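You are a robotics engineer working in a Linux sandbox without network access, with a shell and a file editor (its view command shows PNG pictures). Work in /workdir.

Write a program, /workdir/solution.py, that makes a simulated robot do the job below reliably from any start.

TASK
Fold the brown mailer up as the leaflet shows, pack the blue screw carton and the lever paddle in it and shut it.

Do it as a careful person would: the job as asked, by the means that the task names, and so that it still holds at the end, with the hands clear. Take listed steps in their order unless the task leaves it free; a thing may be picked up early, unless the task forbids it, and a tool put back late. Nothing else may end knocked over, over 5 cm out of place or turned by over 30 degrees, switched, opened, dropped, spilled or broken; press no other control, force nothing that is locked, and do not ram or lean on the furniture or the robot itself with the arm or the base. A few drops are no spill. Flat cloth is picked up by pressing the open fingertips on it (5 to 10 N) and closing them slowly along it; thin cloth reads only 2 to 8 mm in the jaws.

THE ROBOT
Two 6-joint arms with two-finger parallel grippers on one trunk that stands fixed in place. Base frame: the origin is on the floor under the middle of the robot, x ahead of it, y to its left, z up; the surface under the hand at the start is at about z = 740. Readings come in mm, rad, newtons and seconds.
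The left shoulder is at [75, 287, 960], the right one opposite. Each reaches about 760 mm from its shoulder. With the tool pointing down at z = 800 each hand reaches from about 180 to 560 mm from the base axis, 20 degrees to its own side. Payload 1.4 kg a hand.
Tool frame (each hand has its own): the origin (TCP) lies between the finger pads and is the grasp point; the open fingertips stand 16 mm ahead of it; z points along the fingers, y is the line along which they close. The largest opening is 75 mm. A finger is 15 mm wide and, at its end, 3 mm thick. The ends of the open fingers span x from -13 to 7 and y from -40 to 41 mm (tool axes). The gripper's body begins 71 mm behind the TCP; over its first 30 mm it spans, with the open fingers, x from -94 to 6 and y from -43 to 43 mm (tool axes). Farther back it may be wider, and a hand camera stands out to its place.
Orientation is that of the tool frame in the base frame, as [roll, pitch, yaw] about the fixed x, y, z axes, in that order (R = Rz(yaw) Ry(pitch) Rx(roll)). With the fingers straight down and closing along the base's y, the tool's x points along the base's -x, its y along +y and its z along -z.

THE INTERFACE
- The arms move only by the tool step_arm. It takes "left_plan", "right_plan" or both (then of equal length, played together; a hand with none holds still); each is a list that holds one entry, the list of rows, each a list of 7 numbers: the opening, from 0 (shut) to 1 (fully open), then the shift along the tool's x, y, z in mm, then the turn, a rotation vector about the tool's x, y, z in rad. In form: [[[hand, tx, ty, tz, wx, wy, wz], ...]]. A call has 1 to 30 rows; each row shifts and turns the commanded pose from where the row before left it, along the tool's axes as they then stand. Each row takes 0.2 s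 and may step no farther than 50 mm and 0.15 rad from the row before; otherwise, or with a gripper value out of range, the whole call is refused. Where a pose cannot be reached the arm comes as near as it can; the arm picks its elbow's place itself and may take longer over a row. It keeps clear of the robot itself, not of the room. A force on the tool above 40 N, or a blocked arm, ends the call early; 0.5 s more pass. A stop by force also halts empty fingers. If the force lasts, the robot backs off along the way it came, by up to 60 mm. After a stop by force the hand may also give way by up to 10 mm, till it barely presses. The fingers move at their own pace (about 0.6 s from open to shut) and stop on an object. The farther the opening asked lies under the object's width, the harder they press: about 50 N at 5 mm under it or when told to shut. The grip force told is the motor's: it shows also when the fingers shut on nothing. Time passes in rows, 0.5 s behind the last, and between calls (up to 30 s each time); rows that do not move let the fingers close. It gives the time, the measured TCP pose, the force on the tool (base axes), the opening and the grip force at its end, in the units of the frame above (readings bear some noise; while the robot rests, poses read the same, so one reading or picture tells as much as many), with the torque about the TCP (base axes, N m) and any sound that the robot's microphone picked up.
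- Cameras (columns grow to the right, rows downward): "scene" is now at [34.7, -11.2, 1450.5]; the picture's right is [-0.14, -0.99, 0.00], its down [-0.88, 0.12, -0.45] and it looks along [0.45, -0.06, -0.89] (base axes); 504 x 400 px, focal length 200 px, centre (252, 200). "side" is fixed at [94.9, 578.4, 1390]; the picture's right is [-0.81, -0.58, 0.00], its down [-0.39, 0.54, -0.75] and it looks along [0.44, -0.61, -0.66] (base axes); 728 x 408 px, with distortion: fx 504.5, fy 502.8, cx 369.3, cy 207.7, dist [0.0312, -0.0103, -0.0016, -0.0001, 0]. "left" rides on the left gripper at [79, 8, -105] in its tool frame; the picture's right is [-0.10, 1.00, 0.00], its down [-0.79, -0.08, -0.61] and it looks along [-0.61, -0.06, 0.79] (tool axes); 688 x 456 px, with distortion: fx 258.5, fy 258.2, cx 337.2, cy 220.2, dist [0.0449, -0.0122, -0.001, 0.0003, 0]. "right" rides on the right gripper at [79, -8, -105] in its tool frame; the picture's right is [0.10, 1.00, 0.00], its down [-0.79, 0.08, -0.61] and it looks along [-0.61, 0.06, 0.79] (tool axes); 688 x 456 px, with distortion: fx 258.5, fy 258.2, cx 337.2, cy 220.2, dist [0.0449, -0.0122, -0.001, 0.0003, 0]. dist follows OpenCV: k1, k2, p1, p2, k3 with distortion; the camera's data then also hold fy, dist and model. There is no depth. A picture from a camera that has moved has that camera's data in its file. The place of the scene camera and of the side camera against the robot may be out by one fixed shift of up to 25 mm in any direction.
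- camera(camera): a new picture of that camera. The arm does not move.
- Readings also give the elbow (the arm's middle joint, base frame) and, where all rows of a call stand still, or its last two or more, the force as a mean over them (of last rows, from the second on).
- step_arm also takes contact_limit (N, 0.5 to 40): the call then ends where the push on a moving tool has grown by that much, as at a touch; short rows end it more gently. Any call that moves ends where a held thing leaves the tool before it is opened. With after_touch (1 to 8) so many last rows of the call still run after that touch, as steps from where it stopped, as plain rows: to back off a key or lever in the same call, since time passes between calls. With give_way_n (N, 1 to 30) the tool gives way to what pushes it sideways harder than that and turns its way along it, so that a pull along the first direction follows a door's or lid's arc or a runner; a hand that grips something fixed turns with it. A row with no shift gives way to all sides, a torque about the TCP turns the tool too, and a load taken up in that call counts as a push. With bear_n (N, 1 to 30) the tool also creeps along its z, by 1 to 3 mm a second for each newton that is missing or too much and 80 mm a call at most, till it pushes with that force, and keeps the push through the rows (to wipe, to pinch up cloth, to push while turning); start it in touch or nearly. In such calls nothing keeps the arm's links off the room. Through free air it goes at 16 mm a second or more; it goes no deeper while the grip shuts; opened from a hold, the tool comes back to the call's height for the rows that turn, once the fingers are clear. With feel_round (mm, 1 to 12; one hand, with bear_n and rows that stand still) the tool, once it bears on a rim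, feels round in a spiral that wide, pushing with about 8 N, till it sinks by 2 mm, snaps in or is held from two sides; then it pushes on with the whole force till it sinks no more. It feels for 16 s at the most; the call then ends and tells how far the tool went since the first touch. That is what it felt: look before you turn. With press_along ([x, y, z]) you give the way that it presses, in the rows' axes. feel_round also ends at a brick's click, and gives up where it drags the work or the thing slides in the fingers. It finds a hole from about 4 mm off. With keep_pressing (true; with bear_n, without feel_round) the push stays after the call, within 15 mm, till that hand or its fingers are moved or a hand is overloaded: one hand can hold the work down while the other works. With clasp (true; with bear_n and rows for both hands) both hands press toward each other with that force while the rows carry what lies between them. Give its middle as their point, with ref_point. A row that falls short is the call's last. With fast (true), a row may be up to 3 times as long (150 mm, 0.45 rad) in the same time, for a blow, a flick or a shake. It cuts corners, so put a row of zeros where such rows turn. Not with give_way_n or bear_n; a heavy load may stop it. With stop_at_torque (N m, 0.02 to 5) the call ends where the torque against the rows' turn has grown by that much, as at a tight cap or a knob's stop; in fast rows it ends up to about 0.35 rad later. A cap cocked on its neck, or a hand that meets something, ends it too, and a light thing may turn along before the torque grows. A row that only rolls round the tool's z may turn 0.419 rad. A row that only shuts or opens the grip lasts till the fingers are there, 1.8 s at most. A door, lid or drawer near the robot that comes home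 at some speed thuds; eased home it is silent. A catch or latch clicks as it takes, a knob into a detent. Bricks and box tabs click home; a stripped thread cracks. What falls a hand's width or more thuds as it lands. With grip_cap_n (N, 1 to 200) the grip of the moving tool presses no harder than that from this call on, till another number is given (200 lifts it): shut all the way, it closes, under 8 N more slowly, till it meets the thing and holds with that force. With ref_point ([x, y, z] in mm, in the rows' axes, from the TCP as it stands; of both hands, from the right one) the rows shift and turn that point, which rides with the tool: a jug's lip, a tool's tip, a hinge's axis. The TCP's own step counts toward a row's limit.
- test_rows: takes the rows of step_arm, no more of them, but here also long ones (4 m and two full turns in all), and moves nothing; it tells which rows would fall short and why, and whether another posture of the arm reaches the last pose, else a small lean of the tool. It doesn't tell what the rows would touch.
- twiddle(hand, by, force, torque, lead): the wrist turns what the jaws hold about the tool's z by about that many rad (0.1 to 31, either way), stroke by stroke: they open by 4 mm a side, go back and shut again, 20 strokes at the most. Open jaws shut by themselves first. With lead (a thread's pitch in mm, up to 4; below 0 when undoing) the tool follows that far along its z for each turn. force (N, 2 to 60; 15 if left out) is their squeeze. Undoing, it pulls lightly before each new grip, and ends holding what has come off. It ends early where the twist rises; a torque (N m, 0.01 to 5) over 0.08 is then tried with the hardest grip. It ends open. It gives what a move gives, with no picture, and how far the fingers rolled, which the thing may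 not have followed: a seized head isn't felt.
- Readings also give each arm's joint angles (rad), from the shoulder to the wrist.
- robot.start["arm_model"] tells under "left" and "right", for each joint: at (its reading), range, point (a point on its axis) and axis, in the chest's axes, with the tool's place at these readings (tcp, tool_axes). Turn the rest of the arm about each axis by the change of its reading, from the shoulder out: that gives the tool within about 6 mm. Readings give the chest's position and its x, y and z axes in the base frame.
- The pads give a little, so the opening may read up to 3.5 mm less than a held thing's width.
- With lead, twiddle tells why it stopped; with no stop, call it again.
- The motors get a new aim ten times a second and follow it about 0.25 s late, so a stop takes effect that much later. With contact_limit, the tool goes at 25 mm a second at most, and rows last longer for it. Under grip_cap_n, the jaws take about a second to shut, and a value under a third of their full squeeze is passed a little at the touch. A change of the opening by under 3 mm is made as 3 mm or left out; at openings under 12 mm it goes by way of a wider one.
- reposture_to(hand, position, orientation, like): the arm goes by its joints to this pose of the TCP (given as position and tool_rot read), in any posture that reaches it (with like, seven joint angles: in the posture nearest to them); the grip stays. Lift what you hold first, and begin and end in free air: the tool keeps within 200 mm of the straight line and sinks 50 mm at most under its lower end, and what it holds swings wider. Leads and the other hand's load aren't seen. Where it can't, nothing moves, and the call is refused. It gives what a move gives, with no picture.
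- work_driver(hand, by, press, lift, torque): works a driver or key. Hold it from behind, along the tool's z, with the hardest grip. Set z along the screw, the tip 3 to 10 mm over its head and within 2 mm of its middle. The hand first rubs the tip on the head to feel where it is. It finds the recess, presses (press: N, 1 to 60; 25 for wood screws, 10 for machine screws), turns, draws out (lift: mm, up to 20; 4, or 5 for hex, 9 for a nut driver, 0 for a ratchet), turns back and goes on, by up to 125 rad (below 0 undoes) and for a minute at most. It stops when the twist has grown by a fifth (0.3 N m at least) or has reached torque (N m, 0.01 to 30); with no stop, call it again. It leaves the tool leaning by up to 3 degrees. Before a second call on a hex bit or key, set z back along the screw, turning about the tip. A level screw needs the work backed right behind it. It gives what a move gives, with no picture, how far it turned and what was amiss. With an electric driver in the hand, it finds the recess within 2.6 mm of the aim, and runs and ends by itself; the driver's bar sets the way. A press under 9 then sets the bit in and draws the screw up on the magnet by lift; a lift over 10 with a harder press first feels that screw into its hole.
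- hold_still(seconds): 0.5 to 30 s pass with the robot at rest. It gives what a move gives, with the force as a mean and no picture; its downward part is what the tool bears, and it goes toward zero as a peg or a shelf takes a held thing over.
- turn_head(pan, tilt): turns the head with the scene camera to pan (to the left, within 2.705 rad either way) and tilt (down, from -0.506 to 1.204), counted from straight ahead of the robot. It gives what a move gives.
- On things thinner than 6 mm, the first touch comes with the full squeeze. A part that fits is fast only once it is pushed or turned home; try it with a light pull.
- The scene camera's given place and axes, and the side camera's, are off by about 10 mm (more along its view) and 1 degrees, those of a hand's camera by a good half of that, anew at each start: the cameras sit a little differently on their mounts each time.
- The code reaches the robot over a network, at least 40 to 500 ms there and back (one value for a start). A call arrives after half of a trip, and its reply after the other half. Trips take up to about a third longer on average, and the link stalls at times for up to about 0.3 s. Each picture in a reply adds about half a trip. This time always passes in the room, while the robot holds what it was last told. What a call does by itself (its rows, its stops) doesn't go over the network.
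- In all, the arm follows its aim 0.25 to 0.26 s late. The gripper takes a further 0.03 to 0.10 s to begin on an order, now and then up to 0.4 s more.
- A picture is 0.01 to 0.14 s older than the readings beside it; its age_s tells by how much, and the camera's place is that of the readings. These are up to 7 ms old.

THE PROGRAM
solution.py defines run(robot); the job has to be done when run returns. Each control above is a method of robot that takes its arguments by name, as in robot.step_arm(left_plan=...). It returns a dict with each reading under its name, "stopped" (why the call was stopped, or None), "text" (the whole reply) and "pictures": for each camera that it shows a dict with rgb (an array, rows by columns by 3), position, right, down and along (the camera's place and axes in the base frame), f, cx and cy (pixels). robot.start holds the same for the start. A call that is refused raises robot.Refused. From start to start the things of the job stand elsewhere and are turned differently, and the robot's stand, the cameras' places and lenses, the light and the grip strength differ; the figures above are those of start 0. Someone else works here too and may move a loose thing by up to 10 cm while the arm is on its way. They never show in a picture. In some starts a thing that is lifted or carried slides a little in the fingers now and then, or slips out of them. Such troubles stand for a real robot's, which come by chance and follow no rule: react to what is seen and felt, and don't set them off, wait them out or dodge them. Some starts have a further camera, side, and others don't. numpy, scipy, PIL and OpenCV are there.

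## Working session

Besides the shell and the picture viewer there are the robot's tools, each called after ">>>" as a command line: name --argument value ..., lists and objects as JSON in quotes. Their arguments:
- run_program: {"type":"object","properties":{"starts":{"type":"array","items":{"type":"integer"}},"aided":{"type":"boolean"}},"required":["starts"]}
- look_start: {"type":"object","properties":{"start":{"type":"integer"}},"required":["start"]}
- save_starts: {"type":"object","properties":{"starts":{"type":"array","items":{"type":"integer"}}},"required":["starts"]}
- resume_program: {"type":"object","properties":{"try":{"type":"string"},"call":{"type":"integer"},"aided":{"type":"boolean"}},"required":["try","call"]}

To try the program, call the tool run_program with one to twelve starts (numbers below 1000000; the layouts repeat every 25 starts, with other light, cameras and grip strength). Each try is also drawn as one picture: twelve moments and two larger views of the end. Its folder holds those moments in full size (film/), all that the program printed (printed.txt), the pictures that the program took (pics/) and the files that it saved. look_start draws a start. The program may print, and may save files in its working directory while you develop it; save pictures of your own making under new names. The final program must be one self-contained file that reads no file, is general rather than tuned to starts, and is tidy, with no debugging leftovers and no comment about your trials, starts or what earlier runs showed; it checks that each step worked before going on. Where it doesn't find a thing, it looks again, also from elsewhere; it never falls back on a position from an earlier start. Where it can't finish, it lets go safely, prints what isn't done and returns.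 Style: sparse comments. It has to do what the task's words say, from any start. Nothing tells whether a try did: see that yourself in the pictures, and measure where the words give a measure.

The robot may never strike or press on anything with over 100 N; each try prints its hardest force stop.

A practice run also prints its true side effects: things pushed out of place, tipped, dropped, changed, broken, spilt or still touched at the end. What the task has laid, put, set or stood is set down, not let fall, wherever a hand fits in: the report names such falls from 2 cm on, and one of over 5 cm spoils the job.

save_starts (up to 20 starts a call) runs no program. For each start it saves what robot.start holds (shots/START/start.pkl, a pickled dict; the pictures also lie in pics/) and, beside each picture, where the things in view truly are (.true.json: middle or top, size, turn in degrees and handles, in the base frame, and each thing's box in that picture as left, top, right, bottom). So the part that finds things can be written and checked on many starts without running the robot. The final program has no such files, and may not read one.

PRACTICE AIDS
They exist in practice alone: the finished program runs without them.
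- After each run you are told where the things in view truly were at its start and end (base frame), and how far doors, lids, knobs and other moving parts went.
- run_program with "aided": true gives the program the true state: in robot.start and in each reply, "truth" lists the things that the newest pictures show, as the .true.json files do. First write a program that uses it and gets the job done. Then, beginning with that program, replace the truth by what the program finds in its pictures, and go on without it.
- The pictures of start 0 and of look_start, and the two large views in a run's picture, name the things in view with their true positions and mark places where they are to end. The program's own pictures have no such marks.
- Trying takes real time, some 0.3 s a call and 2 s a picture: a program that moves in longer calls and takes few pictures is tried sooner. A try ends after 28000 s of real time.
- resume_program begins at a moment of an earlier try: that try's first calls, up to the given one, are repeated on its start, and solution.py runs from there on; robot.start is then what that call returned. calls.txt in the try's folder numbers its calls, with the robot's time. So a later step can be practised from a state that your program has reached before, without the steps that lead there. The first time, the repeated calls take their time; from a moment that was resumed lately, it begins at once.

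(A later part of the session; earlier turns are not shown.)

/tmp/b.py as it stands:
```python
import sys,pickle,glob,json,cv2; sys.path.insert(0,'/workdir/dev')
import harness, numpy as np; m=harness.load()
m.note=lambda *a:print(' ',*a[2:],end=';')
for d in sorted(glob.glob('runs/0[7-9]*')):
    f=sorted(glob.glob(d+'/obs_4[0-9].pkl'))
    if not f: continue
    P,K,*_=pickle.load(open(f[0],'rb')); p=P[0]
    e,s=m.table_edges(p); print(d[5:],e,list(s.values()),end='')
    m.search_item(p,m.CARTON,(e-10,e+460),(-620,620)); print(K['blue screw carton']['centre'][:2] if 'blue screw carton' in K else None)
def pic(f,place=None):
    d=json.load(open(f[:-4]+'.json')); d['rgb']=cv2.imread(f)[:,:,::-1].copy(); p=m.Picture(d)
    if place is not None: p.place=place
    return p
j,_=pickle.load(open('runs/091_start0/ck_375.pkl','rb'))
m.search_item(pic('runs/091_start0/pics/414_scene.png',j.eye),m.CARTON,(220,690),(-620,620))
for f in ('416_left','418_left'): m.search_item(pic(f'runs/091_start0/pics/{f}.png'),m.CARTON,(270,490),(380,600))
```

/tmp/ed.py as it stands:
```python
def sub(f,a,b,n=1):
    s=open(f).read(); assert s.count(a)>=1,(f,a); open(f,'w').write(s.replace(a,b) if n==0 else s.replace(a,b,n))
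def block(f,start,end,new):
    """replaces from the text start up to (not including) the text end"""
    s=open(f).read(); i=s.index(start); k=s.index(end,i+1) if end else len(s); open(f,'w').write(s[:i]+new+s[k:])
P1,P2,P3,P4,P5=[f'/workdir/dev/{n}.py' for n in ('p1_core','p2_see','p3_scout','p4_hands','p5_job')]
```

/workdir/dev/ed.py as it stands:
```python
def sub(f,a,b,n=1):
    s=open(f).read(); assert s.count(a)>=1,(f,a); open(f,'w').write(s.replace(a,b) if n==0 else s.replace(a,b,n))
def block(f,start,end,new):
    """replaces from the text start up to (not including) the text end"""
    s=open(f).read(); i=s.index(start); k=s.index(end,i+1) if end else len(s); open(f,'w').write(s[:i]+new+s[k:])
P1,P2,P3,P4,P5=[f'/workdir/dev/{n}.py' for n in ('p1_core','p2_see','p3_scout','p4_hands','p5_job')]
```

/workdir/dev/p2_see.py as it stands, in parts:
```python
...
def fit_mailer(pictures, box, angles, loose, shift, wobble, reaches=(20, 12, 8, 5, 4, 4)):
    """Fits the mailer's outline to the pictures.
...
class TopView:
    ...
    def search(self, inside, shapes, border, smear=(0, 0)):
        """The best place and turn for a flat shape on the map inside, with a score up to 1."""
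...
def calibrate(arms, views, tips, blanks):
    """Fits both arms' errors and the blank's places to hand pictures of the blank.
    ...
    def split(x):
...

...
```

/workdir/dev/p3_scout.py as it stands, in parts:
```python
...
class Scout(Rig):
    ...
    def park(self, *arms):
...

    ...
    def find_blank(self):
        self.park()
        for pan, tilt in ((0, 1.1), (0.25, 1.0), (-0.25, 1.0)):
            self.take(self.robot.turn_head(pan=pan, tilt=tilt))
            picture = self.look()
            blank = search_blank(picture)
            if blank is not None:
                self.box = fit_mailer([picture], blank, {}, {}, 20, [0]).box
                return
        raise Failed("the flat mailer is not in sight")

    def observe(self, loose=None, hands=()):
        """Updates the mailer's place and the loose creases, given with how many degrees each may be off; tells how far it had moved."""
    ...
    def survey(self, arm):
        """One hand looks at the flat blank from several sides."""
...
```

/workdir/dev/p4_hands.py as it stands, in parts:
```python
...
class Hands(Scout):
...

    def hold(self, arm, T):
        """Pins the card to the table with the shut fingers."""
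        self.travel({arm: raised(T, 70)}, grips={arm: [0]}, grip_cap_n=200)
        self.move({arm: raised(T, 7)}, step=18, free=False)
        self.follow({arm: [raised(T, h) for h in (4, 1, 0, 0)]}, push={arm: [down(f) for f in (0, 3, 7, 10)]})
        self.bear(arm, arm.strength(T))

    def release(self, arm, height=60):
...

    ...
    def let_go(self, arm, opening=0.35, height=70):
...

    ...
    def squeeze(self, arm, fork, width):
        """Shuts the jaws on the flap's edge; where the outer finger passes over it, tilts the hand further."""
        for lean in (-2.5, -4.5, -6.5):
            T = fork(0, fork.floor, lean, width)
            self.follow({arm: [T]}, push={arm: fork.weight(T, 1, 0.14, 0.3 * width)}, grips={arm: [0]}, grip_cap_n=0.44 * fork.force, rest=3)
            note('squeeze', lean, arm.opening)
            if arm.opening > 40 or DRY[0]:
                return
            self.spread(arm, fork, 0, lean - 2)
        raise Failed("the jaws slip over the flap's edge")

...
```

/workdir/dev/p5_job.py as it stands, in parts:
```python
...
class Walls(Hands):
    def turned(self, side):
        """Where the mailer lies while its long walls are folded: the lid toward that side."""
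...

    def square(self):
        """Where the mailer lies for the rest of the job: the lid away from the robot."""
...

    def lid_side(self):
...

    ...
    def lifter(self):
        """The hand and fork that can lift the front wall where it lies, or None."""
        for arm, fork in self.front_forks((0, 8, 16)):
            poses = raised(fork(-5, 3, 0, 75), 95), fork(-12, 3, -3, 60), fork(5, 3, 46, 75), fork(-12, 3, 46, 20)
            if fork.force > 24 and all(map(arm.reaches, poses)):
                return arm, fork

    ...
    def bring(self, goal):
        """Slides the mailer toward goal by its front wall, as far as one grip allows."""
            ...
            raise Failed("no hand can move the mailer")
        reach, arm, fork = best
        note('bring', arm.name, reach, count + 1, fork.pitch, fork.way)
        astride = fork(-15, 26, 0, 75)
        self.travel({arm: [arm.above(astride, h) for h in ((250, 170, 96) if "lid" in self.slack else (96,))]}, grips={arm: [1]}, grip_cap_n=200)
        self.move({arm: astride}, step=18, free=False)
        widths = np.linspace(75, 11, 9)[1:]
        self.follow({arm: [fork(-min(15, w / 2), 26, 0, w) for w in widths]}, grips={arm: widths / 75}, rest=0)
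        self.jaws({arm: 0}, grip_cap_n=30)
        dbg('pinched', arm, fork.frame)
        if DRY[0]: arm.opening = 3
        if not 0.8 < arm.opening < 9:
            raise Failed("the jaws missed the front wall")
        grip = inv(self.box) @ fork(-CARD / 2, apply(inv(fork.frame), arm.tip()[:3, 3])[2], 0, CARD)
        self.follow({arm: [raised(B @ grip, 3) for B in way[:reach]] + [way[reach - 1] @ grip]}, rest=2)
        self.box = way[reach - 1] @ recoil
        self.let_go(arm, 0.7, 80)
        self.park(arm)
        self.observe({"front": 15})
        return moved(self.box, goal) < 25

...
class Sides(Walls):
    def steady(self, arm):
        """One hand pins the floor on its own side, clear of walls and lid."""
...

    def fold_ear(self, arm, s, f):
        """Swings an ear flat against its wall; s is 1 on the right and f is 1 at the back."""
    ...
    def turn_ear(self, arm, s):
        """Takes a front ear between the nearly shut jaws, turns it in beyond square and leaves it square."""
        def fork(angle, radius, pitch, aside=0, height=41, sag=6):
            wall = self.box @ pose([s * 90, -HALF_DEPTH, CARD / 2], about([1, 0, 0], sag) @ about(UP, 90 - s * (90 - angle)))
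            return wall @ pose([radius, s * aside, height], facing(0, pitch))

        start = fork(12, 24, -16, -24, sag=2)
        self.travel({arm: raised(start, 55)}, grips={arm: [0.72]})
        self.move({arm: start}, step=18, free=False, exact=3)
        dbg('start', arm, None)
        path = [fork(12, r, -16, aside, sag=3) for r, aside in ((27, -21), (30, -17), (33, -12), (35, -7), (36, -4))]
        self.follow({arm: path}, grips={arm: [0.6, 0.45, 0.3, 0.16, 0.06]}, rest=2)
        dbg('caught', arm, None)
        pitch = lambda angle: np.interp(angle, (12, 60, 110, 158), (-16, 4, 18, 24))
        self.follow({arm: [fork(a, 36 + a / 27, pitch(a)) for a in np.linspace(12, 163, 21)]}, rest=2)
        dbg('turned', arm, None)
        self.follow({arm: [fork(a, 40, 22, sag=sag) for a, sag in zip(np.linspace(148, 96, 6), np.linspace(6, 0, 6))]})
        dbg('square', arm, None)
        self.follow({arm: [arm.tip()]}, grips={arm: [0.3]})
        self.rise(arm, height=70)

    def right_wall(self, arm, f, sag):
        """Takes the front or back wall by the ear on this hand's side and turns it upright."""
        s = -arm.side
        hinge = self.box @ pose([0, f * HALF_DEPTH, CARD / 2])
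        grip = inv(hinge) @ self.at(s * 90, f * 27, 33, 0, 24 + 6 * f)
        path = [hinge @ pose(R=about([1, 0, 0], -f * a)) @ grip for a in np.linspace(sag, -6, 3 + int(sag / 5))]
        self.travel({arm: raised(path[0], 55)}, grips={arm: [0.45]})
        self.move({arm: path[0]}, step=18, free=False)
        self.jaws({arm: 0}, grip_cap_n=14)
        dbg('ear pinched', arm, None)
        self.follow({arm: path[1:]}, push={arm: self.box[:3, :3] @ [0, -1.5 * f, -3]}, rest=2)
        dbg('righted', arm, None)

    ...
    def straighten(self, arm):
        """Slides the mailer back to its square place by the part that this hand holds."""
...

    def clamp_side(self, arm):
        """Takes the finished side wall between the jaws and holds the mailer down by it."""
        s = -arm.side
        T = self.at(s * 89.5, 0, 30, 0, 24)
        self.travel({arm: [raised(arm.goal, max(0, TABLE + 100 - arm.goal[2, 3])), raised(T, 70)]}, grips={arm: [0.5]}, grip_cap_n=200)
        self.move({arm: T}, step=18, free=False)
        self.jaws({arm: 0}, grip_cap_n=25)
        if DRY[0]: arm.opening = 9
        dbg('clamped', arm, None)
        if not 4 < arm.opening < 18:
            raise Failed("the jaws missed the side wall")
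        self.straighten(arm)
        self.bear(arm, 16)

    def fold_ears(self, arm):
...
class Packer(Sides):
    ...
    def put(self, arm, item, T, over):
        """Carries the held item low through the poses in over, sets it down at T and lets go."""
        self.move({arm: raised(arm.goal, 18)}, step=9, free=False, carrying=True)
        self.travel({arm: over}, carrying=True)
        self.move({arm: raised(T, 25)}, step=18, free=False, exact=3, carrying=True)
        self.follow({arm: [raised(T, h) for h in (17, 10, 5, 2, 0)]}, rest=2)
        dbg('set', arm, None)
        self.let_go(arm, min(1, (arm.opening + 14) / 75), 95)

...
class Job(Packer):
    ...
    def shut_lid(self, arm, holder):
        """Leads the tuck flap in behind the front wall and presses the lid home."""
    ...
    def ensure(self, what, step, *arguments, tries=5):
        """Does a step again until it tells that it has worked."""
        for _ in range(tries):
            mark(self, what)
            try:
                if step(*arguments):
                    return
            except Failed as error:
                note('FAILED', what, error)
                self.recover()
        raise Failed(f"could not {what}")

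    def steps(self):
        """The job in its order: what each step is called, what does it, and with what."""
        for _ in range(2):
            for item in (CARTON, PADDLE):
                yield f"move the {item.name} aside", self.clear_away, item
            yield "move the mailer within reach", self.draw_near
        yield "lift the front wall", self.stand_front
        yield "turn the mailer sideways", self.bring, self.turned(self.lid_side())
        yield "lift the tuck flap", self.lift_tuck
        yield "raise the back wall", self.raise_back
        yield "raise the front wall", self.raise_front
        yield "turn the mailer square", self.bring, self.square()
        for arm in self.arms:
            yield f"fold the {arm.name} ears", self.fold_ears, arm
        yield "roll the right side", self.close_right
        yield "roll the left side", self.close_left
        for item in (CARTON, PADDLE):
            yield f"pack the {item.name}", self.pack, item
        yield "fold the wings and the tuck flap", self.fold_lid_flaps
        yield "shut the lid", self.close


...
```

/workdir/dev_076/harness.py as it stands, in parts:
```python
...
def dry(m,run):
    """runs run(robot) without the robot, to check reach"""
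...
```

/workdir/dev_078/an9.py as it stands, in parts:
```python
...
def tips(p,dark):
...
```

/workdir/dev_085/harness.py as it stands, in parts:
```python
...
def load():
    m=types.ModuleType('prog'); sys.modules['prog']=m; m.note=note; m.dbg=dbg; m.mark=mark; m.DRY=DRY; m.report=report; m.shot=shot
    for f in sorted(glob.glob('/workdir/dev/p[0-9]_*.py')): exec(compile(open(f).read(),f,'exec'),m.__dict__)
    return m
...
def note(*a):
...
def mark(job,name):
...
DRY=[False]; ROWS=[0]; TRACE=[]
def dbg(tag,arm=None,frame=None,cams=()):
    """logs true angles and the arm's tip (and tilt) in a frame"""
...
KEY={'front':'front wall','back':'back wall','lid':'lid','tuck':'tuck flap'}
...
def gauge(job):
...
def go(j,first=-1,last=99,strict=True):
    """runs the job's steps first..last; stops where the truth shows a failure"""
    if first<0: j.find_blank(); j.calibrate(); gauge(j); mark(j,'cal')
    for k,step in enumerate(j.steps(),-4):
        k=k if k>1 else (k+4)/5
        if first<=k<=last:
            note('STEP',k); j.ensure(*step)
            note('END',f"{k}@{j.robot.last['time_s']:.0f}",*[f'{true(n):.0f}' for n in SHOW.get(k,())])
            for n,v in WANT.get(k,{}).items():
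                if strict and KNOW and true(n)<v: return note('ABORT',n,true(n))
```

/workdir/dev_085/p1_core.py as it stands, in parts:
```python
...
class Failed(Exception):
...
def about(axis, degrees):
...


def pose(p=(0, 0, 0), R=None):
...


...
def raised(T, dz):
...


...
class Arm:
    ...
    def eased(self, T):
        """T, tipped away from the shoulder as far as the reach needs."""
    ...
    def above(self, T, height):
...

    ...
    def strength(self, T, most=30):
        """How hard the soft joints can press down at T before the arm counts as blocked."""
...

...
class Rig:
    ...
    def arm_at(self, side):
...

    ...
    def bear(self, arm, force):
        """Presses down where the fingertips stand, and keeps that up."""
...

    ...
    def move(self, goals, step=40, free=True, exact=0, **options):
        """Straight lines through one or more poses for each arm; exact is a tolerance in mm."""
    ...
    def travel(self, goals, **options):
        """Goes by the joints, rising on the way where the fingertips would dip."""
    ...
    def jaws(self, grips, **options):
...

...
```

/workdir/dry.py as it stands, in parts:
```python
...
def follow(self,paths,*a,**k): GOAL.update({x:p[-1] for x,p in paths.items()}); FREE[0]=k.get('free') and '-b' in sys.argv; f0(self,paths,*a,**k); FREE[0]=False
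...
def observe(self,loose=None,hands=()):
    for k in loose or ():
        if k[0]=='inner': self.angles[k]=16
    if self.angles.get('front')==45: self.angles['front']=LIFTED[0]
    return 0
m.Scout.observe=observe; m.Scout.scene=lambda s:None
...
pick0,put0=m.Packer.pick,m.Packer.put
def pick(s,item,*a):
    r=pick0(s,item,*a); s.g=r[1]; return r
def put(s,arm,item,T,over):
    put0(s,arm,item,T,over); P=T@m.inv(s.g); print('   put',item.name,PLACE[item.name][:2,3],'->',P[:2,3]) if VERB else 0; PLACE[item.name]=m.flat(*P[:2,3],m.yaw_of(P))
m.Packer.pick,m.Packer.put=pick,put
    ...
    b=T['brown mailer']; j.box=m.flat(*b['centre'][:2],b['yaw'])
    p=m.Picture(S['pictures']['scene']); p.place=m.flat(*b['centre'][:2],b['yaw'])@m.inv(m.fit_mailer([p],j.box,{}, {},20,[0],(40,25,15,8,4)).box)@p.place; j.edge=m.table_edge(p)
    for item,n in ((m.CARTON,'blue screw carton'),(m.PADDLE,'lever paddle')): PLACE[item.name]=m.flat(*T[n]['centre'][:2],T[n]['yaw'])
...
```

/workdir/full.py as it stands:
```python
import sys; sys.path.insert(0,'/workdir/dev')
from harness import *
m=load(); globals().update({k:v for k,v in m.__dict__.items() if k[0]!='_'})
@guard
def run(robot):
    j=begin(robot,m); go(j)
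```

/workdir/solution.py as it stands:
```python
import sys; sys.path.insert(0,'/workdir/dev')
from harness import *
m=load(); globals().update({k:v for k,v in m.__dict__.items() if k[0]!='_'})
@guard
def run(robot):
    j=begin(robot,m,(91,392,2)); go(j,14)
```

```bash
cd /workdir && sed -i 's/j.edge=m.table_edge(p)/j.edge,j.sides=m.table_edges(p)/' dry.py; python b.py 93_2 14-15 140; cp full.py solution.py; timeout 550 python dry.py -q 2>&1 | grep -v 'front lift' | cut -c1-150 | tail -50
```

```text
== fold the wings and the tuck flap call 392 t 808.6
#397 astride | box 3 1 -1 | back=89 front=89 Linner=89 Louter=90 Lrim=90 lid=-21 Rinner=94 Router=90 Rrim=86 tuck flap=21 | tip -19 -3 -24 o
#399 lid pinched | box 4 1 1 |  | tip -15 3 2 off 2 3 2 F -3 -4 10 o2 g31
#400 straightened | box 8 4 -0 tilt 1 |  | tip -67 57 103 off -1 1 -1 F -1 16 -5 o2 g30
#401 swung | box 3 -0 -0 | back=91 lid=25 | tip -70 38 97 off -4 -3 -3 F 4 -7 -6 o2 g31
#402 obs err [0.1 0.2] 0.3 moved [ 2.7 -0. ] 0.1 share 78  | 
#405 arc 37 48 1.0 | box -0 -0 -0 | tuck flap=37 | tip 38 -2 1 off -3 -2 7 F -3 4 2 o55 g0
#406 arc 69 46 1.0 | box -0 -0 -0 | tuck flap=70 | tip 17 -3 14 off 2 -3 4 F -10 7 -2 o55 g0
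#407 arc 104 42 1.0 | box -0 -0 -0 | tuck flap=108 | tip -10 -3 13 off -2 -3 4 F -5 13 -16 o56 g0
#408 arc 118 38 1.0 | box 1 2 1 | Lwing=-2 tuck flap=120 | tip -18 -5 5 off -1 -5 1 F -8 15 -18 o56 g1
#410 left | box 1 2 1 | tuck flap=66 | tip 64 -4 -1 off 11 0 -6 F 9 7 -5 o56 g0
#412 swung | box 1 3 1 tilt 4 |  | tip -73 63 99 off -7 3 -3 F -1 16 -11 o2 g30
#416 obs err [-0.4  0.7] -0.1 moved [0.5 3.5] 0.6 share 89  | 
#423 obs err [-0.2  0.7] 0.0 moved [-0.9 -2. ] -0.9 share 88 Rwing:8/9 | lid=-2 Rwing=9
#423 arc 2 48 1.0 | box 0 -1 -0 |  | tip 47 9 -26 off -2 8 -1 F -9 3 31 o55 g0
#425 obs err [-0.2  0.6] -0.1 moved [-2.  -3.1] -2.1 share 84 Rwing:20/19 | Lwing=4 Rwing=19
#425 arc 19 45 1.0 | box 0 -1 0 |  | tip 42 9 -14 off 4 8 -4 F -16 2 31 o55 g0
#427 obs err [-0.2  0.6] 0.1 moved [-1.  -1.1] -0.8 share 87 Rwing:50/49 | Rwing=49
#427 arc 46 42 1.0 | box 0 -1 -0 |  | tip 29 7 3 off 1 7 -0 F -15 2 32 o55 g0
#429 obs err [-0.2  0.9] 0.5 moved [-0.   0.3] 0.4 share 85 Rwing:86/85 | Rwing=85
#429 arc 81 41 1.0 | box 0 -1 -0 |  | tip 7 5 13 off -1 5 1 F -9 -6 2 o55 g0
#431 obs err [-0.3 -0.3] 0.7 moved [1.7 2.8] 2.3 share 82 Rwing:117/125 | Lwing=2 Rwing=125
#431 arc 117 39 1.0 | box 0 0 -1 |  | tip -18 4 7 off -3 5 -4 F -11 -5 5 o56 g0
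#433 wing in | box 1 1 0 | Rwing=172 | tip -23 3 2 off 1 3 -0 F -6 -5 2 o6 g26
#438 left | box 1 1 0 |  | tip 68 9 5 off 6 1 3 F 11 2 -22 o30 g0
#439 obs err [-0.5  0.2] 0.2 moved [0.8 1.5] 0.5 share 86  | 
#445 obs err [0.3 0.5] 0.1 moved [-0.2  0.2] -0.2 share 86 Lwing:18/18 | Lwing=18
#445 arc 14 52 1.0 | box -0 -0 -0 |  | tip 51 3 -16 off 0 3 5 F -2 -4 11 o56 g0
#447 obs err [0.5 0.5] 0.0 moved [0.2 0. ] -0.0 share 86 Lwing:53/52 | Lwing=52
#447 arc 47 49 1.0 | box -0 -0 -0 |  | tip 33 4 8 off 1 4 4 F -13 -4 19 o56 g0
#449 obs err [0.3 0.4] 0.1 moved [-0.2 -0.1] 0.1 share 86 Lwing:88/86 | Lwing=86
#449 arc 82 45 1.0 | box -0 -0 -0 |  | tip 7 4 17 off -0 4 6 F -4 3 -12 o56 g0
#451 obs err [-0.1 -0.3] 0.1 moved [-0.4  1.3] -0.9 share 81 Lwing:117/122 | Lwing=122
#451 arc 116 40 1.0 | box 0 0 -0 |  | tip -18 2 8 off -2 2 0 F -5 3 -18 o56 g0
#453 wing in | box 0 -1 -0 | Lwing=172 | tip -18 5 4 off 6 5 1 F -2 3 -13 o5 g21
#455 left | box 3 2 3 | lid=-4 Rwing=104 | tip 51 -1 0 off 2 1 -5 F -8 -3 10 o30 g0
#456 obs err [0. 0.] 0.4 moved [3.1 2.4] 3.3 share 86  | 
#457 swung | box 2 -1 2 | lid=42 | tip -63 20 97 off -5 -3 -3 F 8 -1 -21 o5 g19
#458 obs err [-0.6 -1.3] 0.6 moved [ 1.4 -2.4] 2.1 share 80  | 
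END 14@924 172 103 66 42
== shut the lid call 458 t 924.0
#463 astride | box 1 1 -1 |  | tip 10 -1 15 off -1 -1 2 F -9 12 -19 o60 g0
#464 ridge | box 1 1 -1 | tuck flap=90 | tip -20 -2 20 off 0 -2 0 F -9 3 -1 o60 g0
#465 ridge | box 2 7 2 | lid=45 tuck flap=112 | tip -26 -4 10 off 6 -4 -5 F 2 -1 5 o38 g1
#468 left | box 1 9 2 | Lwing=103 tuck flap=110 | tip 58 4 7 off 5 -1 4 F -10 -5 6 o24 g0
#469 holder gone | box 1 9 2 |  | tip 33 -9 120 off -1 -1 -0 F -2 -0 -1 o38 g2
#470 entered | box -3 16 2 | front=91 lid=73 tuck flap=103 | tip 30 -22 82 off -0 -0 6 F -8 5 -13 o38 g0
#471 on finger [ 29. -14.  88.] [29. -8. 94.] | box -0 10 0 | lid=75 tuck flap=101 | tip 29 -36 80 off -0 -7 -5 F -13 14 -1 o47 g1
#472 on finger [ 29. -16.  90.] [29. -8. 94.] | box 1 8 -1 | lid=77 | tip 29 -51 87 off 0 -8 -3 F 1 -4 4 o70 g0
#473 on finger [ 40. -30.  64.] [ 29. -12.  70.] | box 8 1 -2 | front=89 lid=92 tuck flap=88 | tip 40 -65 63 off 10 -19 -4 F -5 4 -14 o70 g0
#474 press | box 8 1 -2 |  | tip 40 -67 62 off 0 -1 1 F -1 -0 -17 o70 g0
#475 press | box 8 1 -2 |  | tip 42 -70 59 off 2 -3 -1 F -2 2 -23 o70 g0
#478 obs err [-0.2 -1.1] 0.5 moved [ 8.  -0.2] -1.1 share 84  | 
END 15@967 92 88 103 103
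== end call 478 t 967.1

layout 4 edge 242.0 [449.0, -25.0] -43.0
layout 5 edge 194.0 [333.0, 52.0] 26.0
  !! clearance arms/platform [188.5 -11.3] 
  !! clearance arms/platform [130.9  -7.3] park:36
  !! clearance arms/platform [352.3  -9.7] bring:110
  !! clearance arms/platform [170.1 -15. ] bring:119
  !! clearance arms/platform [176.3  -5.8] bring:121 let_go:52 unhand:49
  !! clearance arms/platform [162.7  -3.8] bring:121 let_go:53 rise:32
layout 6 edge 296.0 [440.0, 163.0] -129.0
layout 7 edge 245.0 [423.0, -167.0] 65.0
layout 8 edge 242.0 [426.0, -13.0] 11.0
   shove right [144.  86.   0.] [ 540.6 -151.7  740. ] [531.7 -38.  740. ] [ 0.3  0.1 -0.9] -> [404.5  71.3] 18.5
  !! clearance arms/platform [181.5 -11.5] bring:119
  !! clearance arms/platform [187.8  -5.8] bring:121 let_go:52 unhand:49
  !! clearance arms/platform [168.6  -3.8] bring:121 let_go:53 rise:32
layout 9 edge 188.0 [405.0, -69.0] -92.0
layout 10 edge 293.0 [544.0, -71.0] -134.0
   shove left [ 108. -121.    0.] [560.1 101.1 740. ] [395.3  52.9 740. ] [ 0.3 -0.1 -0.9] -> [468.5 -91.9] -104.9
   shove right [-144.   86.    0.] [ 599.1 -215.6  740. ] [ 525.8 -144.3  740. ] [ 0.5  0.1 -0.9] -> [393.9 -40.6] -97.3
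layout 11 edge 293.0 [441.0, 53.0] 36.0
layout 12 edge 293.0 [435.0, 82.0] -13.0
   shove left [-144.   86.    0.] [554.3 216.6 740. ] [529.4  44.4 740. ] [ 0.3 -0.1 -0.9] -> [390.7 -49.8] -25.0
layout 13 edge 197.0 [447.0, -45.0] -55.0
  !! clearance arms/platform [520.   -0.5] clear_away:491 pick:449
  !! clearance arms/platform [521.3  -0.5] clear_away:491 pick:450
layout 14 edge 239.0 [422.0, 19.0] -19.0
layout 15 edge 194.0 [395.0, 48.0] 34.0
layout 16 edge 239.0 [402.0, -59.0] 26.0
layout 17 edge 194.0 [357.0, -41.0] 39.0
  !! clearance arms/platform [520.8  -1.6] pack:503 pick:448
  !! clearance arms/platform [523.2  -2.8] pack:503 pick:449
  !! clearance arms/platform [525.3  -2.8] pack:503 pick:450
layout 18 edge 293.0 [464.0, 69.0] 12.0
   shove left [-200.    55.5    0. ] [490.4 279.1 740. ] [325.9 228.5 740. ] [ 0.  0. -1.] -> [417.2  42.1] 41.6
layout 19 edge 191.0 [338.0, -75.0] 23.0
  !! clearance arms/platform [192.   -1.6] 
  !! clearance arms/platform [214.6  -4.2] stand_front:86 lift:63 plant:73
  !! clearance arms/platform [229.8  -1.2] stand_front:86 lift:63 plant:74
  !! clearance arms/platform [247.2  -7.3] stand_front:86 lift:67 stroke:102 spread:94
layout 20 edge 194.0 [371.0, 19.0] -31.0
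  !! clearance arms/platform [509.   -0.7] clear_away:491 pick:449
  !! clearance arms/platform [509.   -0.7] clear_away:491 pick:450
  !! clearance arms/platform [514.2  -1.1] clear_away:491 pick:448
layout 21 edge 335.0 [474.0, -111.0] -8.0
   shove right [200.   55.5   0. ] [ 515.  -318.7  740. ] [ 371.7 -266.8  740. ] [ 0.2 -0.  -1. ] -> [438.5 -70.3] -34.3
layout 22 edge 287.0 [512.0, -150.0] -119.0
   shove right [-144.   86.    0.] [ 608.5 -301.8  740. ] [ 515.5 -156.6  740. ] [ 0.5 -0.  -0.9] -> [399.7 -35.2] -105.5
layout 23 edge 293.0 [434.0, 96.0] -40.0
   shove left [-230.5    0.     0. ] [591.2 283.3 740. ] [586.3 112.  740. ] [ 0.5 -0.  -0.9] -> [394.8 -16.2] -56.2
layout 24 edge 242.0 [446.0, -204.0] 54.0
```

```bash
cd /workdir && sed -n 70,100p dry.py; cat solution.py; grep -n "def clear" -A25 dev/coll.py | head -50
```

```text
    p=m.Picture(S['pictures']['scene']); p.place=m.flat(*b['centre'][:2],b['yaw'])@m.inv(m.fit_mailer([p],j.box,{}, {},20,[0],(40,25,15,8,4)).box)@p.place; j.edge,j.sides=m.table_edges(p)
    for item,n in ((m.CARTON,'blue screw carton'),(m.PADDLE,'lever paddle')): PLACE[item.name]=m.flat(*T[n]['centre'][:2],T[n]['yaw'])
    print('layout',k,'edge',j.edge,b['centre'][:2],m.wrap(b['yaw']+90))
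    what='survey'; m.STATIONS=[] if '-s' in sys.argv else m.STATIONS
    try:
        j.park()
        for arm in j.arms:
            for dx,dy,*st in m.STATIONS: j.travel({arm:j.viewpoint(arm,m.apply(j.box,[0,50,0])+[dx,arm.side*dy,0],*st)})
            j.park(arm)
        for what,step,*a in __import__('itertools').islice(j.steps(),8 if '-s' in sys.argv else 99):
            for n in range(4):
                if step(*a): break
            else: print('  !! never done',what)
    except Exception as e:
        print('  !! Failed',what,repr(e),' '.join(f'{f.name}:{f.lineno}' for f in traceback.extract_tb(e.__traceback__)[1:]))
    if VERB: print('  robot s',ROWS[0]*.2)
import sys; sys.path.insert(0,'/workdir/dev')
from harness import *
m=load(); globals().update({k:v for k,v in m.__dict__.items() if k[0]!='_'})
@guard
def run(robot):
    j=begin(robot,m); go(j)
19:def clear(L,qL,gL,R,qR,gR):
20-    (a,r),(b,_)=balls(L,qL,gL),balls(R,qR,gR)
21-    p=np.r_[a,b]; d=np.stack([p[:,0]-170,np.abs(p[:,2]-850)-35],-1)
22-    return (np.linalg.norm(a[:,None]-b[None],axis=-1)-r[:,None]-r).min(),(np.linalg.norm(np.maximum(d,0),axis=-1)-np.r_[r,r]).min()
23-_P={}
24-def panel_points(m):
25-    import cv2
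26-    if not _P:
27-        for n,(_,_,_,poly) in m.PANELS.items():
28-            poly=np.array(poly,float); pts=[a+(b-a)*t for a,b in zip(poly,np.roll(poly,-1,0)) for t in np.linspace(0,1,2+int(np.linalg.norm(b-a)/5))]
29-            lo,hi=poly.min(0),poly.max(0)
30-            pts+=[(x,y) for x in np.arange(lo[0],hi[0],8) for y in np.arange(lo[1],hi[1],8) if cv2.pointPolygonTest(poly.astype(np.float32),(float(x),float(y)),False)>0]
31-            _P[n]=np.c_[np.array(pts),np.full(len(pts),1.5)]
32-    return _P
33-def to_box(m,arm,q,g,box,angles,rmin=11,skip=()):
34-    """least clearance of the hand's bigger spheres to the panels: (mm, panel, sphere index)"""
35-    b,r=balls(arm,q,g); b=m.apply(arm.footing(arm.cal),b); idx=np.nonzero(r>=rmin)[0]; best=(1e9,)
36-    for n,T in m.folded(angles).items():
37-        if n in skip or n[0] in skip: continue
38-        d=np.linalg.norm(m.apply(box@T,panel_points(m)[n])[:,None]-b[idx],axis=-1).min(0)-r[idx]-1.5
39-        if d.min()<best[0]: best=(round(float(d.min())),n,int(idx[d.argmin()]%len(S)))
40-    return best
41-def to_table(arm,q,g):
42-    b,r=balls(arm,q,g); return round(float((b[:,2]-r)[r>=8].min()-740))
```

```bash
cd /workdir && cat > /tmp/c.py <<'E'
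import sys,pickle,glob; sys.path.insert(0,'/workdir/dev')
import harness, numpy as np; m=harness.load()
from harness import KEY
class J(m.Job):
    def __init__(s): pass
    def scene(s): return s.p
m.report=lambda *a:None
for d in sorted(glob.glob('runs/091*')+glob.glob('runs/086*')):
    L=[l for l in open(d+'/log.txt') if l.startswith('==')]
    for a,b in zip(L,L[1:]):
        if 'ears' not in a: continue
        s=-1 if 'left' in a else 1; out=[]
        for l in (a,b):
            n=int(l.split('call')[1].split()[0]); f=f'{d}/obs_{n}.pkl'
            P,K,box,ang,_,_,slack=pickle.load(open(f,'rb'))
            j=J(); j.p=P[0]; j.box=box; j.angles={**ang,('back ear',s):70,('front ear',s):82}; j.slack=slack
            j.observe({'back':12,'lid':8,('back ear',s):35,('front ear',s):35})
            out.append(' '.join(f"{j.angles[k]:.0f}/{K['brown mailer '+KEY[k]]['now']:.0f}" for k in (('back ear',s),('front ear',s),'back')))
        print(d[5:],s,' -> '.join(out))
E
python /tmp/c.py
```

```text
086_start17 -1 -11/-12 82/-35 80/78 -> 92/90 82/84 67/67
086_start17 1 -9/-12 82/-29 67/67 -> 90/89 82/83 63/63
086_start5 -1 -11/-14 82/-34 72/71 -> 93/92 82/83 66/65
086_start5 1 -7/-11 82/-31 66/65 -> 91/91 82/83 69/67
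091_start0 -1 -10/-12 82/-35 79/78 -> 93/90 82/82 67/66
091_start0 1 -8/-12 82/-32 67/66 -> 89/88 82/83 66/66
091_start1 -1 -13/-16 82/-36 82/80 -> 91/88 82/84 72/71
091_start1 1 -15/-16 82/-33 72/71 -> 86/85 82/84 67/66
091_start2 -1 -11/-13 82/-33 80/78 -> 93/91 82/82 68/67
091_start2 1 -9/-13 82/-36 68/67 -> 91/90 82/82 67/66
091_start4 -1 -9/-12 82/-32 80/78 -> 92/90 82/82 67/66
091_start4 1 -9/-12 82/-35 67/66 -> 91/90 82/82 64/63
```

```bash
cd /workdir && grep -h "ear pinched" runs/091*/log.txt runs/086*/log.txt runs/090*/log.txt| sed 's/.*| tip/tip/' ; grep -h "square" runs/091*/log.txt | grep tip | sed 's/| box[^|]*//' | cut -c1-110; python b.py 91_1 10-10 150 | head -70
```

```text
tip -89 41 40 off 1 -1 -2 F -2 -1 -3 o3 g17
tip 91 -27 37 off 1 3 1 F 0 1 -6 o2 g17
tip -90 41 40 off -0 -0 -2 F 1 6 -4 o2 g18
tip 89 -31 36 off -1 -1 -0 F -2 3 -6 o2 g18
tip -91 38 37 off -1 -3 -5 F 4 5 -3 o2 g17
tip 89 -31 34 off -1 -1 -2 F -4 1 -5 o2 g17
tip -89 43 39 off 1 -1 -4 F -1 -2 -3 o2 g18
tip 91 -28 35 off 1 2 -1 F -1 2 -6 o2 g17
tip -90 43 39 off -0 -1 -4 F 0 -3 -3 o3 g18
tip 91 -29 35 off 1 2 -1 F -1 -1 -5 o3 g19
tip -90 37 38 off -0 -3 -4 F -0 -2 -3 o2 g17
tip 91 -28 36 off 1 2 0 F -1 -1 -6 o2 g17
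tip -90 45 42 off -0 1 -0 F 4 4 -3 o3 g17
tip 90 -29 35 off 0 1 -1 F -2 -1 -5 o3 g17
#217 square | front=81 Lfe=101 | tip -82 -18 44 off 4 -1 2 F 9 13 -1 o4 g0
#252 square | front=87 Rfe=96 | tip 85 -15 43 off -1 1 1 F -8 13 -1 o4 g0
#219 square | front=82 Lfe=98 | tip -84 -16 42 off 2 1 -1 F 7 11 -1 o4 g0
#254 square | front=81 Rfe=96 | tip 89 -19 42 off 3 -2 -1 F -10 13 -0 o4 g1
#188 square | front=85 Lfe=93 | tip -89 -18 38 off -3 -1 -5 F 9 13 -2 o4 g0
#223 square | front=82 Rfe=101 | tip 83 -16 43 off -3 1 1 F -9 12 -1 o4 g0
#196 square | Lfe=99 | tip -85 -14 44 off 1 2 1 F 11 15 -1 o4 g0
#230 square | front=87 Rfe=97 | tip 84 -14 43 off -2 3 1 F -9 11 -1 o4 g0
== roll the right side call 260 t 579.1
#269 obs err [-0.8  0.3] -0.4 moved [-0.1  0.1] -0.1 share 78  | 
squeeze -2.5 68.2
#278 stroke | box -0 -0 0 | Rinner=28 Rrim=4 | tip 26 4 21 off -4 4 2 F -12 7 -28 o67 g7
squeeze -2.5 69.4
#281 stroke | box -0 -0 0 | Rinner=40 Rrim=2 | tip 25 3 22 off -5 3 2 F -11 8 -28 o66 g12
#284 obs err [0.4 0.3] -0.3 moved [0.2 0. ] 0.0 share 78 Rinner:16/16 | Rinner=16
#288 ear pinched | box -0 -0 0 | Lbe=90 Lfe=81 | tip -90 41 40 off -0 -0 -2 F 1 6 -4 o2 g18
#289 righted | box 3 -7 4 | back=92 Lbe=85 | tip -90 15 27 off -0 -9 -2 F -7 -8 -2 o3 g16
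#294 obs err [-0.   0.2] -0.6 moved [ 2.1 -6.3] 3.7 share 76 back:94/92 | 
#297 ear pinched | box 1 -0 1 | Rfe=90 | tip 89 -31 36 off -1 -1 -0 F -2 3 -6 o2 g18
#298 righted | box 1 1 1 | front=92 | tip 88 -23 30 off -2 1 1 F -6 19 -4 o3 g16
#301 obs err [-0.3  0.1] -0.1 moved [0.8 0.8] 0.5 share 61  | Rfe=84
#304 over | box -1 0 1 | Rbe=90 Rfe=90 Rinner=60 Router=90 Rrim=26 | tip -18 29 68 off -5 -1 3 F -8 12 -6 o50 g0
#306 in | box -1 1 1 | Rinner=114 | tip -16 33 22 off -7 0 1 F -6 8 -10 o67 g1
#307 press 12 0 0 66 200 | box -1 1 1 |  | tip -16 31 21 off -0 -2 1 F -3 5 -20 o67 g1
#308 press 20 4 0 66 200 | box -1 1 1 |  | tip -18 30 20 off -1 -1 1 F -5 1 -29 o67 g3
#309 press 23 11 0 66 200 | box -1 1 1 | Rinner=96 Rrim=42 | tip -22 31 20 off -1 0 3 F -17 8 -31 o68 g4
#310 press 23 11 0 66 200 | box -1 1 1 | Rinner=72 Rrim=67 | tip -24 30 18 off -0 -0 0 F -17 6 -30 o68 g4
#311 press 20 5 4 50 200 | box -1 1 1 | Rinner=81 | tip -15 28 14 off 9 -2 -1 F -3 1 -29 o51 g2
#314 shut | box 1 -5 2 | back=85 Rinner=114 | tip -6 30 18 off -3 -1 0 F 4 -6 8 o8 g52
#315 press 8 0 0 0 2 | box 1 -5 2 |  | tip -6 29 16 off -1 -1 0 F 1 1 -15 o9 g5
  [ 316 heard : click, click ]
#316 press 16 2 2 0 2 | box 1 -5 2 | back=88 Rinner=100 Rrim=80 | tip -6 29 14 off 1 -0 1 F 1 1 -23 o9 g5
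#317 press 23 5 3 0 2 | box 1 -5 3 | Rinner=98 Rrim=82 | tip -4 24 7 off 2 -5 -5 F -1 1 -29 o9 g5
#321 obs err [-1.   0.5] 0.3 moved [ 6.6 -4.9] 4.4 share 63  | Lbe=69 Rinner=95 Rrim=84
END 10@704 84 95 90
```

```bash
cd /workdir/dev && python - <<'E'
from ed import *
sub(P4,'''    def hold(self, arm, T):''','''    def pinch(self, arm, force, what, least=0.8, most=9):
        """Shuts the jaws, and tells by their opening that the thing is between them."""
        self.jaws({arm: 0}, grip_cap_n=force)
        dbg('pinched ' + what, arm, None)
        if DRY[0]: arm.opening = least + 2
        if not least < arm.opening < most:
            raise Failed(f"the jaws missed the {what}")

    def hold(self, arm, T, force=30):''')
sub(P4,'self.bear(arm, arm.strength(T))','self.bear(arm, arm.strength(T, force))')
block(P5,'''        self.jaws({arm: 0}, grip_cap_n=30)
        dbg('pinched', arm, fork.frame)''','        grip = inv(self.box) @ fork(-CARD / 2, apply','''        self.pinch(arm, 30, "front wall")
''')
sub(P5,'''        dbg('square', arm, None)
''','''        self.pinch(arm, 14, "front ear")
''')
sub(P5,'''        self.jaws({arm: 0}, grip_cap_n=14)
        dbg('ear pinched', arm, None)
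''','''        self.pinch(arm, 14, "ear")
''')
block(P5,'''        self.jaws({arm: 0}, grip_cap_n=25)''','        self.straighten(arm)','''        self.pinch(arm, 25, "side wall", 4, 18)
''')
block(P5,'''        self.jaws({arm: 0}, grip_cap_n=30)
        dbg('lid pinched\'''','        self.straighten(arm)','''        self.pinch(arm, 30, "lid")
''')
sub(P5,'''        self.jaws({arm: 0}, grip_cap_n=22)
        dbg('wing in', arm, crease.frame)
''','''        self.pinch(arm, 22, "folded wing", 3.3, 12)
''')
block(P5,'''        self.jaws({arm: 0}, grip_cap_n=item.squeeze)''','        return arm, inv(place) @ arm.tip()','''        self.pinch(arm, item.squeeze, item.name, 12, item.width + 12)
        self.taken = arm, T
''')
block(P5,'    def put(self, arm','    def swept','''    def put(self, arm, T, over):
        """Carries the held item low through the poses in over, sets it down at T and lets go."""
        self.move({arm: raised(arm.goal, 18)}, step=9, free=False, carrying=True)
        self.travel({arm: over}, carrying=True)
        self.move({arm: raised(T, 25)}, step=18, free=False, exact=3, carrying=True)
        self.follow({arm: [raised(T, h) for h in (17, 10, 5, 2, 0)]}, rest=2)
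        dbg('set', arm, None)
        self.taken = None
        self.let_go(arm, min(1, (arm.opening + 14) / 75), 95)

    def put_back(self):
        """Returns an item that is still in the jaws to where it was taken from."""
        if self.taken and self.taken[0].opening > 12:
            arm, T = self.taken
            clear = [arm.above(arm.goal, 95), arm.above(T, 95)] if gap(arm.goal, self.box)[0] < 170 else []
            self.put(arm, T, clear + [raised(T, 28)])
        self.taken = None

''')
sub(P5,'self.put(arm, item, goal,','self.put(arm, goal,',0)
sub(P5,'class Packer(Sides):\n','class Packer(Sides):\n    taken = None\n\n')
block(P5,'    def fold_ears(self','    def close_right','''    def fold_ears(self, arm):
        s, holder = -arm.side, self.arm_at(-arm.side)
        back, front = ("back ear", s), ("front ear", s)
        self.steady(holder)
        self.observe({"back": 8, "lid": 8})
        if self.angles[back] < 50:
            self.fold_ear(arm, s)
            self.angles[back] = 70
            self.observe({"back": 12, back: 35})
        if self.angles[front] < 50:
            self.turn_ear(arm, s)
            self.angles[front] = 82
        self.release(holder, 110)
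        self.park()
        self.observe({"back": 12, "lid": 8, back: 20})
        return self.angles[back] > 50

''')
block(P5,'    def fold_ear(self','            poses = [arm.eased','''    def fold_ear(self, arm, s):
        """Swings a back ear flat against its wall; s is 1 on the right."""
        x, z = np.array([s, 0, 0]), np.array([0, -1, 0])
        crease = self.box @ pose([s * 90, HALF_DEPTH, CARD / 2], about([1, 0, 0], -BACK_SAG) @ np.c_[x, np.cross(z, x), z])
        for k, (retreat, path) in enumerate(EAR_PATHS):
            stations = [(s * height, angle, radius) for height, angle, radius, *_ in path]
''')
block(P5,'# How far the back (1)','# The inner fingertip','''BACK_SAG = 14  # degrees by which the back wall leans outward

# For each stroke at a back ear: how many stations to go back by, then stations of the fingertip's height, angle and radius
# with the azimuth, lean and heading of the fingers.
EAR_PATHS = [
    (0, [(15, -66, 64, 95, 44, -10), (15, -46, 36, 95, 44, -10), (17, -12, 28, 95, 46, -12), (22, 32, 25, 88, 50, -18),
         (27, 76, 26, 78, 53, -24)]),
    (4, [(28, 6, 56, 88, 50, 88), (28, 22, 33, 88, 50, 88), (28, 60, 26, 85, 50, 85), (26, 90, 26, 75, 50, 80),
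         (22, 118, 26, 60, 50, 75), (18, 140, 27, 50, 48, 75), (15, 158, 29, 42, 46, 68)]),
]

''')
sub(P5,"            dbg('end', arm, crease, ('scene',))\n","            dbg('end', arm, crease)\n")
sub(P5,"dbg('in', arm, fork.frame, (arm.name,))","dbg('in', arm, fork.frame)")
sub(P5,'''    def lift_tuck(self):''','''    def turn_sideways(self):
        return self.bring(self.turned(self.lid_side()))

    def turn_square(self):
        return self.bring(self.square())

    def lift_tuck(self):''')
block(P5,'    def close(self):','# The same for the front fingertip','''    def lid_angle(self):
        """Measures the lid from the side, where a gap shows best."""
        arm = self.right
        self.travel({arm: [arm.above(arm.goal, 200), arm.eased(self.at(300, -30, 160, 70, 30))]}, grips={arm: [1]})
        self.observe({"lid": 12, "tuck": 10}, [arm])
        return self.angles["lid"]

    def close(self):
        arm = self.right
        if self.angles["lid"] < 60:
            self.shut_lid(arm, self.left)
            self.angles.update({"lid": 88, "tuck": 88, ("wing", -1): 103})
        else:
            self.hold(arm, self.at(0, -30, 68, 0, 15), 20)
            self.release(arm, 70)
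        shut = self.lid_angle() > 88
        self.park()
        return shut

    def let_all_go(self):
        self.put_back()
        for arm in sorted(self.arms, key=lambda arm: arm.press):
            self.let_go(arm, min(1, arm.opening / 75 + 0.4), 110)
        self.park()

    def ensure(self, what, step, *arguments):
        """Does a step again until it tells that it has worked."""
        for _ in range(5):
            mark(self, what)
            try:
                if step(*arguments):
                    return
            except Failed as error:
                note('FAILED', what, error)
                self.let_all_go()
                if self.eye is not None:
                    self.observe(dict.fromkeys(self.slack, 15))
        raise Failed(f"could not {what}")

    def steps(self):
        """The job in its order: what each step is called, what does it, and with what."""
        items = (CARTON, PADDLE)
        make_room = [(f"move the {item.name} aside", self.clear_away, item) for item in items] + [("move the mailer within reach", self.draw_near)]
        return [
            ("find the flat mailer", self.find_blank),
            ("calibrate the arms", self.calibrate),
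            *make_room * 2,
            ("lift the front wall", self.stand_front),
            ("turn the mailer sideways", self.turn_sideways),
            ("lift the tuck flap", self.lift_tuck),
            ("raise the back wall", self.raise_back),
            ("raise the front wall", self.raise_front),
            ("turn the mailer square", self.turn_square),
            *((f"fold the {arm.name} ears", self.fold_ears, arm) for arm in self.arms),
            ("roll the right side", self.close_right),
            ("roll the left side", self.close_left),
            *((f"pack the {item.name}", self.pack, item) for item in items),
            ("fold the wings and the tuck flap", self.fold_lid_flaps),
            ("shut the lid", self.close),
        ]


''')
open('/workdir/dev/run_part.py','w').write('''

def run(robot):
    job = Job(robot)
    steps = job.steps()
    try:
        while steps:
            job.ensure(*steps[0])
            steps.pop(0)
    except Exception as error:
        with suppress(Exception):
            job.let_all_go()
        print(f"Stopped: {error}. Not done:", "; ".join(dict.fromkeys(step[0] for step in steps)))
    else:
        print("The mailer is folded, packed and shut.")
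''')
sub(P3,'''                self.box = fit_mailer([picture], blank, {}, {}, 20, [0]).box
                return
        raise Failed("the flat mailer is not in sight")''','''                self.box = fit_mailer([picture], blank, {}, {}, 20, [0]).box
                return True''')
block(P3,'    def calibrate(self):','        (blank,), misfit','''    def calibrate(self):
        views = self.survey(self.left) + self.survey(self.right)
        if self.observe() > 3 or len(views) < 14 or any(tips is None for tips in self.tips.values()):
            return False
''')
sub(P3,'''        for arm in self.arms:
            arm.goal = arm.tip()

    def find_item''','''        for arm in self.arms:
            arm.goal = arm.tip()
        return True

    def find_item''')
sub('harness.py',"    if first<0: j.find_blank(); j.calibrate(); gauge(j); mark(j,'cal')\n    for k,step in enumerate(j.steps(),-4):","    if first<0: j.ensure(*j.steps()[0]); j.ensure(*j.steps()[1]); gauge(j); mark(j,'cal')\n    for k,step in enumerate(j.steps()[2:],-4):")
sub('../dry.py',"__import__('itertools').islice(j.steps(),8 if '-s' in sys.argv else 99)","j.steps()[2:10 if '-s' in sys.argv else 99]")
sub('../dry.py','def put(s,arm,item,T,over):\n    put0(s,arm,item,T,over);','def put(s,arm,T,over):\n    item=s.item; put0(s,arm,T,over);')
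sub('../dry.py','r=pick0(s,item,*a);','s.item=item; r=pick0(s,item,*a);')
sub('../dry.py',"        if k[0]=='inner': self.angles[k]=16\n","        if k[0]=='inner': self.angles[k]=16\n        if k=='lid' and self.angles[k]==88: self.angles[k]=91\n")
E
cat > ../build.py <<'E'
"""build.py [out] : joins the parts into one file without the development lines"""
import re,sys,glob
src=''.join(open(f).read() for f in sorted(glob.glob('/workdir/dev/p[0-9]_*.py'))+['/workdir/dev/run_part.py'])
out=[]
for l in src.split('\n'):
    if re.match(r'\s*(note|dbg|mark|report|shot)\(|\s*if DRY\[0\]:',l): continue
    out.append(l.replace(' or DRY[0]',''))
s='\n'.join(out).replace('except Failed as error:\n                self.let_all_go','except Failed:\n                self.let_all_go')
s=re.sub(r'\n{4,}','\n\n\n',s)
assert not re.search(r'\b(DRY|dbg|note|shot|report|mark)\b',s)
compile(s,'s','exec'); open(sys.argv[1] if sys.argv[1:] else '/workdir/solution.py','w').write(s); print(len(s.split('\n')),'lines')
E
cd ..; python build.py /workdir/built.py; python -m pyflakes built.py 2>&1 | head; timeout 500 python dry.py -q 0 7 12 13 21 2>&1 | cut -c1-170
```

```text
1798 lines
python3.13: No module named pyflakes
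layout 0 edge 242.0 [409.0, -14.0] 30.0
   front lift left 1 8 25 (32, 42, 40)
layout 7 edge 245.0 [423.0, -167.0] 65.0
   front lift right 1 8 25 (32, 42, 40)
layout 12 edge 293.0 [435.0, 82.0] -13.0
   shove left [-144.   86.    0.] [554.3 216.6 740. ] [529.4  44.4 740. ] [ 0.3 -0.1 -0.9] -> [390.7 -49.8] -25.0
   front lift right -1 0 25 (32, 42, 40)
layout 13 edge 197.0 [447.0, -45.0] -55.0
  !! clearance arms/platform [520.   -0.5] clear_away:496 pick:448
  !! clearance arms/platform [521.3  -0.5] clear_away:496 pick:449 pinch:36
   front lift right -1 0 25 (32, 42, 40)
layout 21 edge 335.0 [474.0, -111.0] -8.0
   shove right [200.   55.5   0. ] [ 515.  -318.7  740. ] [ 371.7 -266.8  740. ] [ 0.2 -0.  -1. ] -> [438.5 -70.3] -34.3
   front lift right -1 0 25 (32, 42, 40)
```

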